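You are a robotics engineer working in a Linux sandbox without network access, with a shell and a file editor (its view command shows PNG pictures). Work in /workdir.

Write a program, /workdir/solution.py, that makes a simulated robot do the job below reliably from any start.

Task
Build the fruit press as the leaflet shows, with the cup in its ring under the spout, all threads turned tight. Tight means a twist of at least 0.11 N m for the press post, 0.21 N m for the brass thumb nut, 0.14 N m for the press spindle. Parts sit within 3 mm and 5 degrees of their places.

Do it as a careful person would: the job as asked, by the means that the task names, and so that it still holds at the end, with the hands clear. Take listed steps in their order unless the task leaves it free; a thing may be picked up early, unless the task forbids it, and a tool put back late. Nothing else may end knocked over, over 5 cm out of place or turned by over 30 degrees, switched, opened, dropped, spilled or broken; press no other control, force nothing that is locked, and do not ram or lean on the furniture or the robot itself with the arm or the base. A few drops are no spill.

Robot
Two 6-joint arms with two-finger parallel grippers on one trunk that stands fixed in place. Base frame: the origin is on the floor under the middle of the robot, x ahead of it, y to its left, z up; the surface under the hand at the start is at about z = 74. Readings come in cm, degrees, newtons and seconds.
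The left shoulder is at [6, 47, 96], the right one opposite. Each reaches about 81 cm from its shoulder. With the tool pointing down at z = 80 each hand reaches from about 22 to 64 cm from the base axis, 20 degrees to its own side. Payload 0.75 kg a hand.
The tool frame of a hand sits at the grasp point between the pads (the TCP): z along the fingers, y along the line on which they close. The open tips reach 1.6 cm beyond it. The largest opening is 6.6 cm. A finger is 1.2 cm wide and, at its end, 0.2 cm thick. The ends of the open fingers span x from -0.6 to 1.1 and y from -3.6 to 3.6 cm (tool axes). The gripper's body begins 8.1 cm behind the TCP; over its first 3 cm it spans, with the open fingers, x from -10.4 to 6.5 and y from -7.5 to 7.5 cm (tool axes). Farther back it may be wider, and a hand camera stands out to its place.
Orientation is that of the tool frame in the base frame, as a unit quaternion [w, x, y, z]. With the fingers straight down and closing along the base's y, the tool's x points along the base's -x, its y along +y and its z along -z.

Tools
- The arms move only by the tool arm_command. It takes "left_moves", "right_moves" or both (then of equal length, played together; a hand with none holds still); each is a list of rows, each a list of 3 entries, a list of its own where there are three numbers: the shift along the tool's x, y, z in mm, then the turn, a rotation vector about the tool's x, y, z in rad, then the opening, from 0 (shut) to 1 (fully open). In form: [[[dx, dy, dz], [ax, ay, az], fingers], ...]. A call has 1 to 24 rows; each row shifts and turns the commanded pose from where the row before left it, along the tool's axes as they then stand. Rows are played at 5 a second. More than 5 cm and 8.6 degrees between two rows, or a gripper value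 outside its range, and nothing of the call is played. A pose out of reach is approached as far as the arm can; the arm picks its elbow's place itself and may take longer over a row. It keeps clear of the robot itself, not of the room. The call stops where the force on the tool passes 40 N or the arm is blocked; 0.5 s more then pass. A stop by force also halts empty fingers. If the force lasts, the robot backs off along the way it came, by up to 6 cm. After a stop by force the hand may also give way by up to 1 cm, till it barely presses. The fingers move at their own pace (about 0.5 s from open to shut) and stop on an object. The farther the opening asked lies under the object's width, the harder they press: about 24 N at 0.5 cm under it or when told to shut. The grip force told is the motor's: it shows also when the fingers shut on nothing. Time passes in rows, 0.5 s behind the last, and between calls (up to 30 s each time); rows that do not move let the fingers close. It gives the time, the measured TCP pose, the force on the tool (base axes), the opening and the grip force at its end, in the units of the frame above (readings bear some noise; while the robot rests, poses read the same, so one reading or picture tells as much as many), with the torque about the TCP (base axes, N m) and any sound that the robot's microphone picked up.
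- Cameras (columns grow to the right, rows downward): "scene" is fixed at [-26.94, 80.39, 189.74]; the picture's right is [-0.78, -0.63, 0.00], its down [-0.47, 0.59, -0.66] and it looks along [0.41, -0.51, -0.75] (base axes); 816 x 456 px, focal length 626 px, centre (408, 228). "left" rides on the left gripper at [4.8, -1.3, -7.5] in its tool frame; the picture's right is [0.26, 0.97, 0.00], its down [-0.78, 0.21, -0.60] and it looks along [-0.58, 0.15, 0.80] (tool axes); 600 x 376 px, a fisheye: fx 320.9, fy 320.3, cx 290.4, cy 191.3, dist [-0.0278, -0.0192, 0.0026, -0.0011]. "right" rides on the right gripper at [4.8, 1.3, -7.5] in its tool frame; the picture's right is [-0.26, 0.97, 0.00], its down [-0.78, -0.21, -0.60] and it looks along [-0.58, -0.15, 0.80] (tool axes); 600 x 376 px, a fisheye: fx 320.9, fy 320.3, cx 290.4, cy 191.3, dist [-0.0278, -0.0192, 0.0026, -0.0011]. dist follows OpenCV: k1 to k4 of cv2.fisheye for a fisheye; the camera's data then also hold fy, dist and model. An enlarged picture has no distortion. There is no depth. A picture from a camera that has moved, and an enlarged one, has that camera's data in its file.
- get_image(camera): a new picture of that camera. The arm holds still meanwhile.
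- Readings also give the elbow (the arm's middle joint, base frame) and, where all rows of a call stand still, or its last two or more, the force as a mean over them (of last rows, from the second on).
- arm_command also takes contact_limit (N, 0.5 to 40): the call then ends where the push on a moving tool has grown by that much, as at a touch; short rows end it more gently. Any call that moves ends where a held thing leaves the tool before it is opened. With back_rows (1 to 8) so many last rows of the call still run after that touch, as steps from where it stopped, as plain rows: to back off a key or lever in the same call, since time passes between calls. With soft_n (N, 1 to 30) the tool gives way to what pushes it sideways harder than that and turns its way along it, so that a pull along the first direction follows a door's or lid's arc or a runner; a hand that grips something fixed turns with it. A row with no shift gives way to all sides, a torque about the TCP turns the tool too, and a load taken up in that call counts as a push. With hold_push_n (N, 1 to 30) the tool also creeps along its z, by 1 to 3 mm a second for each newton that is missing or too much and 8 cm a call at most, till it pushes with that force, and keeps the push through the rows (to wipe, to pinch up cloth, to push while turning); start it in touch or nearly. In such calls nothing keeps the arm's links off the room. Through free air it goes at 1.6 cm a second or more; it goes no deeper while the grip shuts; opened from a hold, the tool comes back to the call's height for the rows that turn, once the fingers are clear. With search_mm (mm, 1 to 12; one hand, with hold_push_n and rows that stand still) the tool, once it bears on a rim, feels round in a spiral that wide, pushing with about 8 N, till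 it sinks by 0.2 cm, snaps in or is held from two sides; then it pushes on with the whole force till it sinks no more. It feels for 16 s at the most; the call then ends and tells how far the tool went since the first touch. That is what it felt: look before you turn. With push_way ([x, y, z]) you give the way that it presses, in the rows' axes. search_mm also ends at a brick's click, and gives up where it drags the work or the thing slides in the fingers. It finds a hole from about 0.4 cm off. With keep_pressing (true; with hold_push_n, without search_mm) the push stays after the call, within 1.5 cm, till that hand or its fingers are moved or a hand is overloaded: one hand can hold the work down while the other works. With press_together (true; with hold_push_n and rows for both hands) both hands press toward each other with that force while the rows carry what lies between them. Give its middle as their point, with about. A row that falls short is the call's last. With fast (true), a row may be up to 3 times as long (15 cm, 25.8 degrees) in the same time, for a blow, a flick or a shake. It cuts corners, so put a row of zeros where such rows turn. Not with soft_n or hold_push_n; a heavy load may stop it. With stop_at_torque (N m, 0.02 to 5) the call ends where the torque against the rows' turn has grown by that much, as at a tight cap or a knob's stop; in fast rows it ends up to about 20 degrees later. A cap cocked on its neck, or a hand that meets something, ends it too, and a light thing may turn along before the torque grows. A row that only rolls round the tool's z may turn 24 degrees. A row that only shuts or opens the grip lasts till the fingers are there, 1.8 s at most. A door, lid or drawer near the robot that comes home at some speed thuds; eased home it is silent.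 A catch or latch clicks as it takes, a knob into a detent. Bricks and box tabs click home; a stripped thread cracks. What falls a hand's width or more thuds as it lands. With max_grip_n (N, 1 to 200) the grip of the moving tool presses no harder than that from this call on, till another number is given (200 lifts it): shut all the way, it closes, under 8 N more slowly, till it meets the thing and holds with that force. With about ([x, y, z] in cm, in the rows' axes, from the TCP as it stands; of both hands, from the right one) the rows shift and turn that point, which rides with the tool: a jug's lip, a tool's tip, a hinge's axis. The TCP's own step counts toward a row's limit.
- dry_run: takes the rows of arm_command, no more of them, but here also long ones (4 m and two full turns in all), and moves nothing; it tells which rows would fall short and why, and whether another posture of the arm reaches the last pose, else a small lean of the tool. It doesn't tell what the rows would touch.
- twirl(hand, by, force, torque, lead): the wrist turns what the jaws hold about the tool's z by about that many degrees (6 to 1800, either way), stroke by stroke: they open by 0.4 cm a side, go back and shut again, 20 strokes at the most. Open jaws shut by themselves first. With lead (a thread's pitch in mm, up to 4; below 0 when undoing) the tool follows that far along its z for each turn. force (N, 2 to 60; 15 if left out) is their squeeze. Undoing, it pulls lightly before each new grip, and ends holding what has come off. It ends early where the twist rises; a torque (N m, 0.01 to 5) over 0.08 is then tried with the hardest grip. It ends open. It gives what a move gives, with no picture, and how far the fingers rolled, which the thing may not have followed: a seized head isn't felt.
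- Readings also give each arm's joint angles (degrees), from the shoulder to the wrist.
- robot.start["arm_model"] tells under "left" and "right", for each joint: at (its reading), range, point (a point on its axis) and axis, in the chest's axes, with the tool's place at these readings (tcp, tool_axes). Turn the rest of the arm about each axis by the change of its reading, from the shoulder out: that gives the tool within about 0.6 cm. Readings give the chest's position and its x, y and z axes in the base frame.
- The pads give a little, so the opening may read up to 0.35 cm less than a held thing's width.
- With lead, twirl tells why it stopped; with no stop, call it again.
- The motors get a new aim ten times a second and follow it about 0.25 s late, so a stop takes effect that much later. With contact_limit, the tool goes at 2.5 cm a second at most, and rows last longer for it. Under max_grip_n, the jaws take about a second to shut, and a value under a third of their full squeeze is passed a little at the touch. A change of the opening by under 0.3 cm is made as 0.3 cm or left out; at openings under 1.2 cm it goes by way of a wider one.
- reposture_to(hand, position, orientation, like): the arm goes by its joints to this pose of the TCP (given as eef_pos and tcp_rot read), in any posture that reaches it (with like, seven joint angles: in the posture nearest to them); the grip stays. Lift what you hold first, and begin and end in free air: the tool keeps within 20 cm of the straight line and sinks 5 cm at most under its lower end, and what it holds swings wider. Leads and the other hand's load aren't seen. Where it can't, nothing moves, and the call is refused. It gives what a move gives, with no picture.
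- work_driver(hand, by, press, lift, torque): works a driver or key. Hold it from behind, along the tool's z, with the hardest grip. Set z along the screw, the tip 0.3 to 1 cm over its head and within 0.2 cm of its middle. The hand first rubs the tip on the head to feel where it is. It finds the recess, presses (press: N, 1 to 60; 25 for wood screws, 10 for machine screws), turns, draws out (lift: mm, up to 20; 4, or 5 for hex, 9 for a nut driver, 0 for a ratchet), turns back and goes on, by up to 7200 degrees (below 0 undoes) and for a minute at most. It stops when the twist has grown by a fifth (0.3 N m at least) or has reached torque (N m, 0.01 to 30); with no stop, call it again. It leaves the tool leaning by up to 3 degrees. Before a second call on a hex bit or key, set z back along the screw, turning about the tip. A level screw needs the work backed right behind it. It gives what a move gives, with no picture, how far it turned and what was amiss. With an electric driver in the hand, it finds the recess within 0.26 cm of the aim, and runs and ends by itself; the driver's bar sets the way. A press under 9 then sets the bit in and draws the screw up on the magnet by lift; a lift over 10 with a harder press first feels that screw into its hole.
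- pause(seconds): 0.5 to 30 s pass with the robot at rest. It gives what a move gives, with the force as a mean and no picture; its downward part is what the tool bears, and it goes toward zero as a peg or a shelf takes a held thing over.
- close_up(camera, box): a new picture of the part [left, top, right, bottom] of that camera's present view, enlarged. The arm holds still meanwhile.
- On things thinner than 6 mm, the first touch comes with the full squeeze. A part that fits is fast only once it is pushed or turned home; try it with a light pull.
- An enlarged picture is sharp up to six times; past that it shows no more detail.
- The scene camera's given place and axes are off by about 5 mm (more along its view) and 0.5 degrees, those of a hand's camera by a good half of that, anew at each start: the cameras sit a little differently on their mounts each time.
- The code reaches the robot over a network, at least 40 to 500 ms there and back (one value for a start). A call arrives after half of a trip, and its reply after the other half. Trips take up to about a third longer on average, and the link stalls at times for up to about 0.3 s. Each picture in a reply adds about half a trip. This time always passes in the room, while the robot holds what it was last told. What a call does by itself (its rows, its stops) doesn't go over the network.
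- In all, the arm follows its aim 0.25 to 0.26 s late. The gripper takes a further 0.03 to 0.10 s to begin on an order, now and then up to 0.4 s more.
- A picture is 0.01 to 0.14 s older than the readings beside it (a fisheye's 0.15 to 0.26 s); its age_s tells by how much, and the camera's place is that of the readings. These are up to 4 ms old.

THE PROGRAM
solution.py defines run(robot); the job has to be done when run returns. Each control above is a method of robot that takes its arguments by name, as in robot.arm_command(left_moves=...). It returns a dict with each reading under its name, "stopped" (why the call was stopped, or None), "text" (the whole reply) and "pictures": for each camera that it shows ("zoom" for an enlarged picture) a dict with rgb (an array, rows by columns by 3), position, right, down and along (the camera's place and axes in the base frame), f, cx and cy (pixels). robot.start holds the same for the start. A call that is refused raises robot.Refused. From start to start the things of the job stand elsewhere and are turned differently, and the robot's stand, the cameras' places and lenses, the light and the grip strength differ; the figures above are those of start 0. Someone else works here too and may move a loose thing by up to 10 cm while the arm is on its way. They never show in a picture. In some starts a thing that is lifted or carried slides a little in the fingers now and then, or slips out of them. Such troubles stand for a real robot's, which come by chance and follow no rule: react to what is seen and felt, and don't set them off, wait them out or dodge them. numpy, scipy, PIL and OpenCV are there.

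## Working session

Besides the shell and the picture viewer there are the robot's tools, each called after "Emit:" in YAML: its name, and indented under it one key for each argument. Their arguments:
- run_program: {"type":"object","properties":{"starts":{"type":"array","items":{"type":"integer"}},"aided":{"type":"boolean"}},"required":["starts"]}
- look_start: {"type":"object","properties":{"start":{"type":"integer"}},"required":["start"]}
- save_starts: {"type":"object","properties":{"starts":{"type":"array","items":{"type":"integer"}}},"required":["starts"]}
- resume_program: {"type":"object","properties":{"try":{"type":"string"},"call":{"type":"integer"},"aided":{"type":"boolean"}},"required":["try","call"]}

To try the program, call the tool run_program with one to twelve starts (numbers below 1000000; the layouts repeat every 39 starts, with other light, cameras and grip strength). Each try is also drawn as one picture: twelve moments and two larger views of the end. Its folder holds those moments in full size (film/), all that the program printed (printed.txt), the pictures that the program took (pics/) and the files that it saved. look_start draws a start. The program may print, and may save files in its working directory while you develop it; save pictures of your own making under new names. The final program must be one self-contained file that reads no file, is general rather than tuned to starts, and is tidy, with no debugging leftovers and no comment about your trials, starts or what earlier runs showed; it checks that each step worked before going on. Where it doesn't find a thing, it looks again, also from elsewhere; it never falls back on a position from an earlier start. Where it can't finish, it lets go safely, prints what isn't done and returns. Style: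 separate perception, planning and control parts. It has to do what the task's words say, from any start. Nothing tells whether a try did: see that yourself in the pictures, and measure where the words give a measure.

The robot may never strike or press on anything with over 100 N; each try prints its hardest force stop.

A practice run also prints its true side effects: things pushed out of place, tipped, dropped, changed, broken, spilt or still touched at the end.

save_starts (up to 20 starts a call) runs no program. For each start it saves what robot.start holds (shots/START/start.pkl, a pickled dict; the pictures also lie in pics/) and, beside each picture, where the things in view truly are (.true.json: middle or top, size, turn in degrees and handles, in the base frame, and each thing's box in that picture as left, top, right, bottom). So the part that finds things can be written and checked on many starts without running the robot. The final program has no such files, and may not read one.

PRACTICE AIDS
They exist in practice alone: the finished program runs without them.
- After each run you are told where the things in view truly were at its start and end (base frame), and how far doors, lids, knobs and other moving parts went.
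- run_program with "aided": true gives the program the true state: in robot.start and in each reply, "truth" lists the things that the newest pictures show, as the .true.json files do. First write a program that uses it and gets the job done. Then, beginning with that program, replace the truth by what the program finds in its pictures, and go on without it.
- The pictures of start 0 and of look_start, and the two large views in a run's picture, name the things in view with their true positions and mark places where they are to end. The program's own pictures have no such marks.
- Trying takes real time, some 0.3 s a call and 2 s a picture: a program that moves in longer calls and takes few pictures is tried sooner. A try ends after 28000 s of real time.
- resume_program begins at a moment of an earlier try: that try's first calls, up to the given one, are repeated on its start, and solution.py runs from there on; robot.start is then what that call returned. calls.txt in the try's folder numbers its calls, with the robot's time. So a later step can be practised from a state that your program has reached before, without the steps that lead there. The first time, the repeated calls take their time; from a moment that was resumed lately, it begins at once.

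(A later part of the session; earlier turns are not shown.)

View /tmp/m.png

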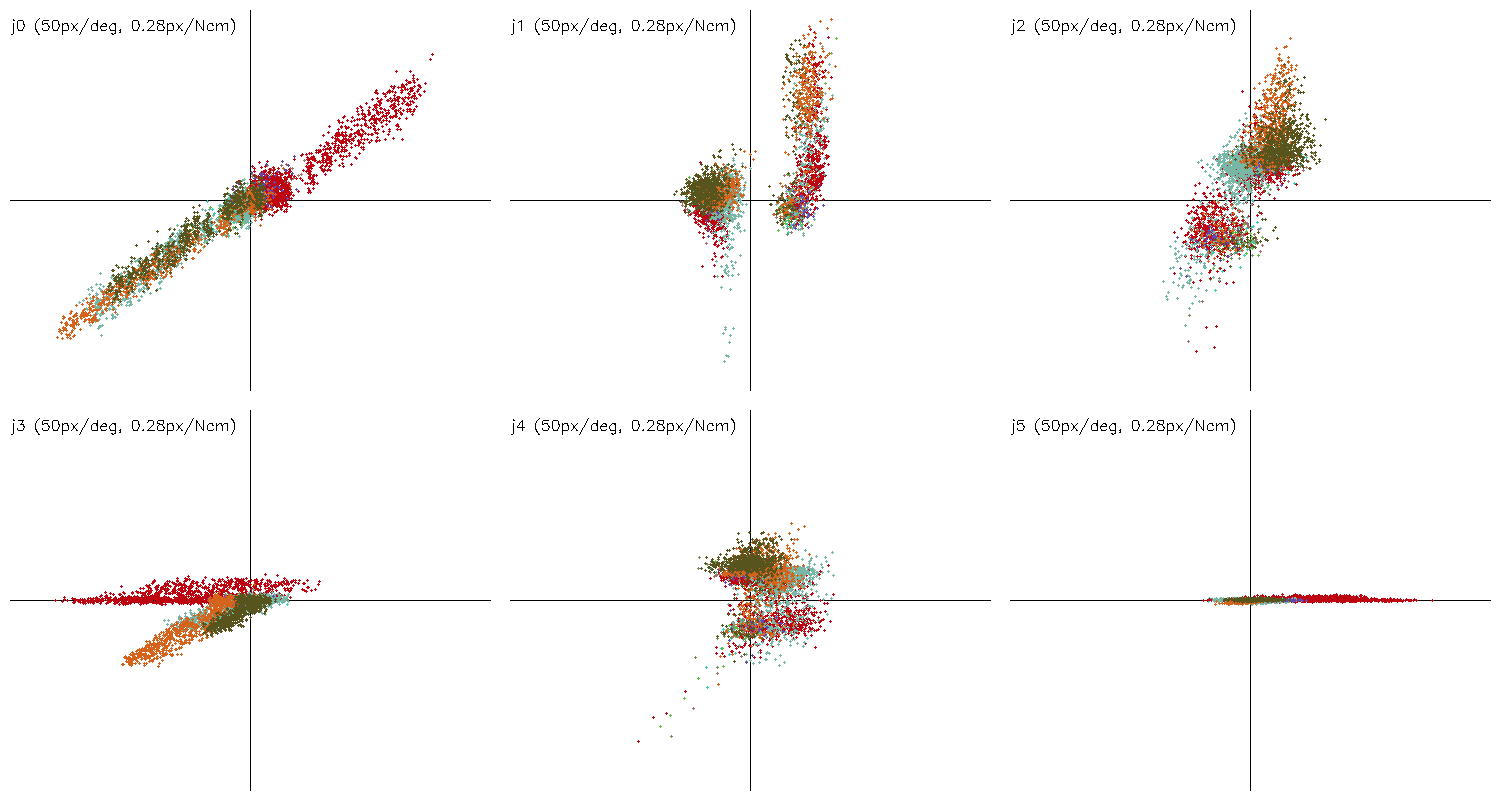

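```bash
cd /workdir; wc -l src/*
```

```text
   185 src/a_geometry.py
   121 src/b_robot.py
   425 src/c_parts.py
   312 src/d_vision.py
   328 src/e_scene.py
   377 src/f_planning.py
   238 src/g_control.py
   560 src/h_job.py
  2546 total
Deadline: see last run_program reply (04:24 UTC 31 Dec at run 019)
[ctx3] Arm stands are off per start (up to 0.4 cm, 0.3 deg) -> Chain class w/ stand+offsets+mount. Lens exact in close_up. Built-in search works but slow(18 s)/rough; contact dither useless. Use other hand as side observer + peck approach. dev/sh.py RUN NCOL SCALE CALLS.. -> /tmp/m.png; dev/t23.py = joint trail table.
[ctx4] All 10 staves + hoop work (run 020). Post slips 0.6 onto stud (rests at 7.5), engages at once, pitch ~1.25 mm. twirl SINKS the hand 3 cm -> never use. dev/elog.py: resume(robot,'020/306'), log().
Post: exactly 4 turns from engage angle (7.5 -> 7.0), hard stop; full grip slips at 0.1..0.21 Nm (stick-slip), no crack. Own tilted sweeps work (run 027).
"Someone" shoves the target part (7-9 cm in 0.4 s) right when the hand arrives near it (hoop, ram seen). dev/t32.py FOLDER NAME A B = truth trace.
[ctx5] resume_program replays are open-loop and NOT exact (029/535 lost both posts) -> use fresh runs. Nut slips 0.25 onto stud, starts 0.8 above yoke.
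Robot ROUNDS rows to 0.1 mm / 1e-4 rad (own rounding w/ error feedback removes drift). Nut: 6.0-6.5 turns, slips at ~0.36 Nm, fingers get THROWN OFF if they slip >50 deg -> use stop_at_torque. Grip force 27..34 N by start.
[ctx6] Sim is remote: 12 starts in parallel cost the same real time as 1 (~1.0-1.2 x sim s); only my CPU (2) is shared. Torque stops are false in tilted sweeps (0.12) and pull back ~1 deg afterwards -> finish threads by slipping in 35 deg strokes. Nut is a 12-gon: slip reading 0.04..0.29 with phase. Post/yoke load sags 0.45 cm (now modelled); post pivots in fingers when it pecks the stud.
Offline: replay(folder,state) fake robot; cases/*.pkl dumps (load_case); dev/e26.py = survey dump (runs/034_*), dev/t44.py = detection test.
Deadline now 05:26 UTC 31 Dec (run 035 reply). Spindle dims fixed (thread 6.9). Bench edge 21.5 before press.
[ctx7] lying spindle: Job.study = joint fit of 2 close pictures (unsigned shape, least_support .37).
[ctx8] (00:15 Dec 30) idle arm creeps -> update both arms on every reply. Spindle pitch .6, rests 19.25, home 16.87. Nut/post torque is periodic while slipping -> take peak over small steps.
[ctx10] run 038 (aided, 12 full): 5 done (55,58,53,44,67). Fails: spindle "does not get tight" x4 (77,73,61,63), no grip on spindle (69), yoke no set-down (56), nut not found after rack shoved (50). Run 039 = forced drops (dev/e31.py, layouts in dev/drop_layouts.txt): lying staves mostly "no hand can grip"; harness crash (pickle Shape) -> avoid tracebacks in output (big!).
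```

```bash
cd /workdir; cat src/a_geometry.py src/b_robot.py
```

```text
"""Builds the fruit press of the leaflet with two soft, roughly calibrated arms.

Lengths are in cm and joint angles in degrees. A pose is a 4 x 4 matrix; a twist is a shift and a rotation vector.
"""
import functools
import itertools
import math
from collections import namedtuple

import cv2
import numpy as np

# ======================================================================================================================
# Geometry
# ======================================================================================================================

inv = np.linalg.inv
norm = np.linalg.norm
UP = np.array([0.0, 0.0, 1.0])


def pose(place=(0, 0, 0), axes=None):
    """A pose, or a stack of poses, from places and rotation matrices."""
    place, axes = np.asarray(place, float), np.eye(3) if axes is None else axes
    result = np.zeros(np.broadcast_shapes(place.shape[:-1], axes.shape[:-2]) + (4, 4))
    result[..., :3, :3], result[..., :3, 3], result[..., 3, 3] = axes, place, 1
    return result


def shift(x=0.0, y=0.0, z=0.0):
    return pose(np.stack(np.broadcast_arrays(x, y, z), -1))


def turn(axis, degrees):
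    """A turn, or a stack of turns, about the x, y or z axis."""
    angle = np.radians(degrees)
    i, j = {"x": (1, 2), "y": (2, 0), "z": (0, 1)}[axis]
    result = np.zeros(np.shape(angle) + (4, 4)) + np.eye(4)
    result[..., i, i] = result[..., j, j] = np.cos(angle)
    result[..., j, i] = np.sin(angle)
    result[..., i, j] = -result[..., j, i]
    return result


def standing(x, y, z, yaw=0.0):
    return shift(x, y, z) @ turn("z", yaw)


def from_twist(twist):
    return pose(twist[:3], cv2.Rodrigues(np.array(twist[3:], float))[0])


def to_twist(frame):
    axes = frame[..., :3, :3]
    sine = (axes[..., [2, 0, 1], [1, 2, 0]] - axes[..., [1, 2, 0], [2, 0, 1]]) / 2
    length = norm(sine, axis=-1, keepdims=True)
    angle = np.arctan2(length, (np.trace(axes, axis1=-2, axis2=-1)[..., None] - 1) / 2)
    return np.concatenate([frame[..., :3, 3], sine * angle / np.maximum(length, 1e-12)], -1)


def adjoint(frame):
    """The matrix that carries a small twist out of a frame into its parent."""
    axes = frame[:3, :3]
    return np.block([[axes, np.cross(frame[:3, 3], axes.T).T], [np.zeros((3, 3)), axes]])


def spread(shifts, degrees):
    """The covariance of a twist, from its standard deviations along and about the axes."""
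    return np.diag(np.r_[np.ones(3) * shifts, np.radians(np.ones(3) * degrees)] ** 2)


def spread_about(frame, pivot, shifts, degrees):
    """The covariance of a frame's twist when it may shift along the axes of a pivot and turn about them."""
    carry = adjoint(inv(frame) @ pivot)
    return carry @ spread(shifts, degrees) @ carry.T


def moved(frame, points):
    return np.asarray(points, float) @ np.swapaxes(frame[..., :3, :3], -1, -2) + (
        frame[..., None, :3, 3] if np.ndim(points) > 1 else frame[..., :3, 3])


def quaternion_of(frame):
    vector = cv2.Rodrigues(frame[:3, :3].copy())[0].ravel()
    return [math.cos(norm(vector) / 2), *(vector / norm(vector) * math.sin(norm(vector) / 2)).tolist()]


def grid(*ranges):
    """All combinations of some values, one flat array for each."""
    return [values.ravel() for values in np.meshgrid(*ranges, indexing="ij")]


def squared_up(axes):
    left, _, right = np.linalg.svd(axes)
    return left @ right


def yaw_of(frame):
    return math.degrees(math.atan2(frame[1, 0], frame[0, 0]))


def lean_of(frame):
    return math.degrees(math.acos(min(1.0, frame[2, 2])))


def wrapped(degrees, period=360):
    return (degrees + period / 2) % period - period / 2


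def gap_between(first, second):
    """How far two poses are apart, in cm and in degrees."""
    twist = to_twist(inv(first) @ second)
    return norm(twist[..., :3], axis=-1), np.degrees(norm(twist[..., 3:], axis=-1))


def between(first, second, shares):
    twist = to_twist(inv(first) @ second)
    return np.array([first @ from_twist(twist * share) for share in shares])


class Solids:
    """A set of blocks and tubes. An item is (pose of the middle, half sizes, bore); a block's bore is below zero."""

    def __init__(self, items):
        self.inward = inv(np.array([item[0] for item in items]).reshape(-1, 4, 4))
        self.half = np.array([item[1] for item in items], float).reshape(-1, 1, 3)
        self.bore = np.array([item[2] for item in items], float).reshape(-1, 1)

    def _distances(self, points, chosen):
        local, half, bore = moved(self.inward[chosen], points), self.half[chosen], self.bore[chosen]
        over = np.abs(local) - half
        radius = np.hypot(local[..., 0], local[..., 1])
        wall = np.maximum(radius - half[..., 0], np.where(bore > 0, bore - radius, -np.inf))
        x, y, z = np.where(bore < 0, over[..., 0], wall), np.where(bore < 0, over[..., 1], wall.clip(None, 0)), over[..., 2]
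        outside = np.sqrt(x.clip(0) ** 2 + y.clip(0) ** 2 + z.clip(0) ** 2)
        return outside + np.maximum(np.maximum(x, z), np.where(bore < 0, y, x)).clip(None, 0)

    def clearance(self, centres, radii, enough):
        """For each set of balls, their least distance to the solids, up to the distance that is enough."""
        result = np.full(len(centres), float(enough))
        middles = centres.mean(1)
        extent = (norm(centres - middles[:, None], axis=2) + radii).max(1)
        near = self._distances(middles, slice(None)) < extent + enough
        for k in np.flatnonzero(near.any(1)):
            sets = np.flatnonzero(near[k])
            distances = self._distances(centres[sets].reshape(-1, 3), [k]).reshape(len(sets), -1)
            result[sets] = np.minimum(result[sets], (distances - radii).min(1))
        return result

    def hide(self, eye, points, skin=0.03):
        """Which points cannot be seen from the eye."""
        start = moved(self.inward, [eye])
        ray = moved(self.inward, points) - start + 1e-9
        half = self.half - skin
        ends = (-half - start) / ray, (half - start) / ray
        enter, leave = np.minimum(*ends).max(2).clip(0), np.maximum(*ends).min(2).clip(None, 1)
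        square = (ray[..., :2] ** 2).sum(2)
        nearest = -(ray[..., :2] * start[..., :2]).sum(2) / square
        miss = ((start[..., :2] + nearest[..., None] * ray[..., :2]) ** 2).sum(2)
        outer = np.where(self.bore < 0, np.inf, np.sqrt((half[..., 0] ** 2 - miss).clip(0) / square))
        inner = np.where(self.bore > 0, np.sqrt(((self.bore + skin) ** 2 - miss).clip(0) / square), 0)
        enter, leave = np.maximum(enter, nearest - outer), np.minimum(leave, nearest + outer)
        return ((enter < np.minimum(leave, nearest - inner)) | (np.maximum(enter, nearest + inner) < leave)).any(0)


def block(x, y, z, frame=np.eye(4)):
    """A solid block over three ranges."""
    ranges = np.sort(np.array([x, y, z], float))
    return frame @ pose(ranges.mean(1)), np.ptp(ranges, axis=1) / 2, -1.0


def tube(radius, z, bore=0.0, frame=np.eye(4)):
    return frame @ shift(z=np.mean(z)), np.array([radius, radius, np.ptp(z) / 2]), bore


def corners_of(item):
    middle, half, bore = item
    around = np.sqrt(2 if bore < 0 else 1.17) * np.exp(1j * np.pi / 4 * np.arange(1, 9, 2 if bore < 0 else 1))
    return moved(middle, [half * [at.real, at.imag, z] for at in around for z in (-1, 1)])


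def placed(frame, items):
    return [(frame @ middle, half, bore) for middle, half, bore in items]


# ======================================================================================================================
# The robot's build
# ======================================================================================================================

SIDES = {"left": 1, "right": -1}
UPPER_ARM, ELBOW_BEND, FOREARM, HAND_LENGTH = 30.594, 11.31, 30.0, 19.97
JOINT_RANGE = np.array([[-170, -98, 24, -169, 6, -169], [170, 70, 172, 169, 123, 169]], float)
FULL_OPENING, FINGER_TIP, PAD_MIDDLE = 6.6, 1.6, 0.3


class Chain:
    """The build of one arm. Its joints, its camera and its stand may be off their drawing by a little."""

    def __init__(self, hand, mount):
        self.hand, self.side, self.stated_mount = hand, SIDES[hand], mount
        self.adjust(np.zeros(18))

    def adjust(self, errors):
        self.offsets, self.mount = errors[:6], self.stated_mount @ from_twist(errors[6:12])
        self.stand = shift(6.0, 47.0 * self.side, 96.0) @ from_twist(errors[12:])
        return self

    def frames(self, joints):
        """The poses of elbow, wrist and tool for joint readings, which may be stacked."""
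        side, q = self.side, np.moveaxis(joints + self.offsets, -1, 0)
        elbow = self.stand @ turn("z", -side * q[0]) @ turn("y", q[1] + ELBOW_BEND) @ shift(z=UPPER_ARM)
        wrist = elbow @ turn("y", q[2] - ELBOW_BEND) @ shift(z=FOREARM)
        return elbow, wrist, wrist @ turn("z", -side * q[3]) @ turn("y", q[4]) @ standing(0, 0, HAND_LENGTH, -side * q[5])

    def tool(self, joints):
        return self.frames(joints)[2]

    def camera(self, joints):
        return self.tool(joints) @ self.mount

    def joints_for(self, tool):
        """Joint readings for tool poses, elbow up and wrist bent down; NaN where the arm is too short."""
        side, tool = self.side, inv(self.stand) @ tool
        x, y, z = np.moveaxis(tool[..., :3, 3] - HAND_LENGTH * tool[..., :3, 2], -1, 0)
        cosine = (x * x + y * y + z * z - UPPER_ARM ** 2 - FOREARM ** 2) / (2 * UPPER_ARM * FOREARM)
        bend = np.arccos(np.where(np.abs(cosine) <= 1, cosine, np.nan))
        rise = np.arctan2(np.hypot(x, y), z) - np.arctan2(FOREARM * np.sin(bend), UPPER_ARM + FOREARM * np.cos(bend))
        swing = np.arctan2(y, x)
        rest = turn("y", -np.degrees(rise + bend)) @ turn("z", -np.degrees(swing)) @ tool
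        joints = [-side * swing, rise, bend, -side * np.arctan2(rest[..., 1, 2], rest[..., 0, 2]),
                  np.arccos(rest[..., 2, 2].clip(-1, 1)), -side * np.arctan2(rest[..., 2, 1], -rest[..., 2, 0])]
        return np.degrees(np.stack(joints, -1)) + [0, -ELBOW_BEND, ELBOW_BEND, 0, 0, 0] - self.offsets

    def jacobian(self, joints):
        """The tool's twist, in its own axes, for a degree of each joint."""
        return to_twist(inv(self.tool(joints)) @ self.tool(joints + 0.01 * np.eye(6))).T / 0.01

    def bearing_to(self, place):
        return math.degrees(math.atan2(*(place[:2] - self.stand[:2, 3])[::-1]))

    def solids(self, joints, opening):
        elbow, wrist, tool = self.frames(joints)
        return [tube(5.0, (-UPPER_ARM, 3), frame=elbow), tube(3.6, (-FOREARM, 3), frame=wrist),
                *placed(tool, hand_solids(opening))]


DRAWN = {hand: Chain(hand, np.eye(4)) for hand in SIDES}


def joint_room(joints):
    """How many degrees the joint that is nearest to an end of its range has left."""
    return np.nan_to_num(np.minimum(joints - JOINT_RANGE[0], JOINT_RANGE[1] - joints), nan=-99).min(-1)


def pointing(place, bearing=0.0, tilt=0.0, roll=0.0):
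    """A tool pose: fingers down, swung out by tilt toward the bearing, then rolled about themselves."""
    return pose(place) @ turn("z", bearing) @ turn("y", 180 - np.asarray(tilt)) @ turn("z", roll)


def pinching(place, bearing, tilt, depth):
    """A tool pose like pointing, with the place between the pads at some depth from their tips."""
    return pointing(place, bearing, tilt) @ shift(-PAD_MIDDLE, 0, np.subtract(depth, FINGER_TIP))


def finger_section(z):
    """A finger's range across (x) and outward from half the opening (y) at a place along it."""
    along = [-7.5, -5.6, -4.4, FINGER_TIP]
    return [np.interp(z, along, ends) for ends in
            ([-1.9, -2.5, -2.6, -0.25], [1.9, 2.6, 2.6, 0.85], [0.6, 0.6, 0.5, 0.0], [2.5, 2.5, 2.45, 0.2])]


def finger_corners(opening, sign, stations):
    sections = [(z, finger_section(z)) for z in stations]
    return np.array([(x, sign * (opening / 2 + y), z) for z, ends in sections for x in ends[:2] for y in ends[2:]])


def finger_balls(opening):
    """Balls (x, y, z, radius) that fill both fingers."""
    balls = []
    for z in (1.5, 1.1, 0.5, -0.2, -1.1, -2.2, -3.4, -4.7, -6.3):
        left, right, inner, outer = finger_section(z)
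        radius = (outer - inner) / 2 + 0.02
        balls += [(x, sign * (opening + inner + outer) / 2, z, radius)
                  for x in np.linspace(left + 0.8 * radius, right - 0.8 * radius, 3) for sign in (1, -1)]
    return np.array(balls)


def body_balls(hand):
    """Balls that fill the gripper's rail, its camera, the bracket opposite and the wrist."""
    rail = [(x, y, -8.8, 1.55) for x in (-0.8, 0.8) for y in np.linspace(-6.4, 6.4, 8)]
    camera = [(5.4, -1.3 * SIDES[hand], -8.4, 1.3), (3.2, -1.3 * SIDES[hand], -8.8, 0.8)]
    bracket = [(-8.4, -0.9, -11.6, 2.3), (-8.4, 0.9, -11.6, 2.3), (-5.0, 0, -12.3, 1.6), (-2.8, 0, -9.8, 1.5)]
    return np.array(rail + camera + bracket + [(-0.8, 0, -11.8, 3.0), (0, 0, -15, 3.7), (0, 0, -19.5, 3.6)])


def hand_solids(opening, wider=0.0):
    """Solids round a hand, in its tool's frame, whose fingers may open wider."""
    solids = [tube(3.8, (-HAND_LENGTH - 2, -9)), block((-10.4, -2), (-2.3, 2.3), (-13.7, -9.3)),
              block((-2.0, 2.0), (-7.6, 7.6), (-10, -7.3)), block((2, 6.5), (-2.4, 2.4), (-9.5, -7.2))]
    for near, far in itertools.pairwise((FINGER_TIP, 0.8, -0.2, -1.5, -3, -7.3)):
        left, right, _, outer = finger_section(max(far, -4.4))
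        solids += [block((left, right), (sign * opening / 2, sign * ((opening + wider) / 2 + outer)), (far, near))
                   for sign in (1, -1)]
    return solids
```

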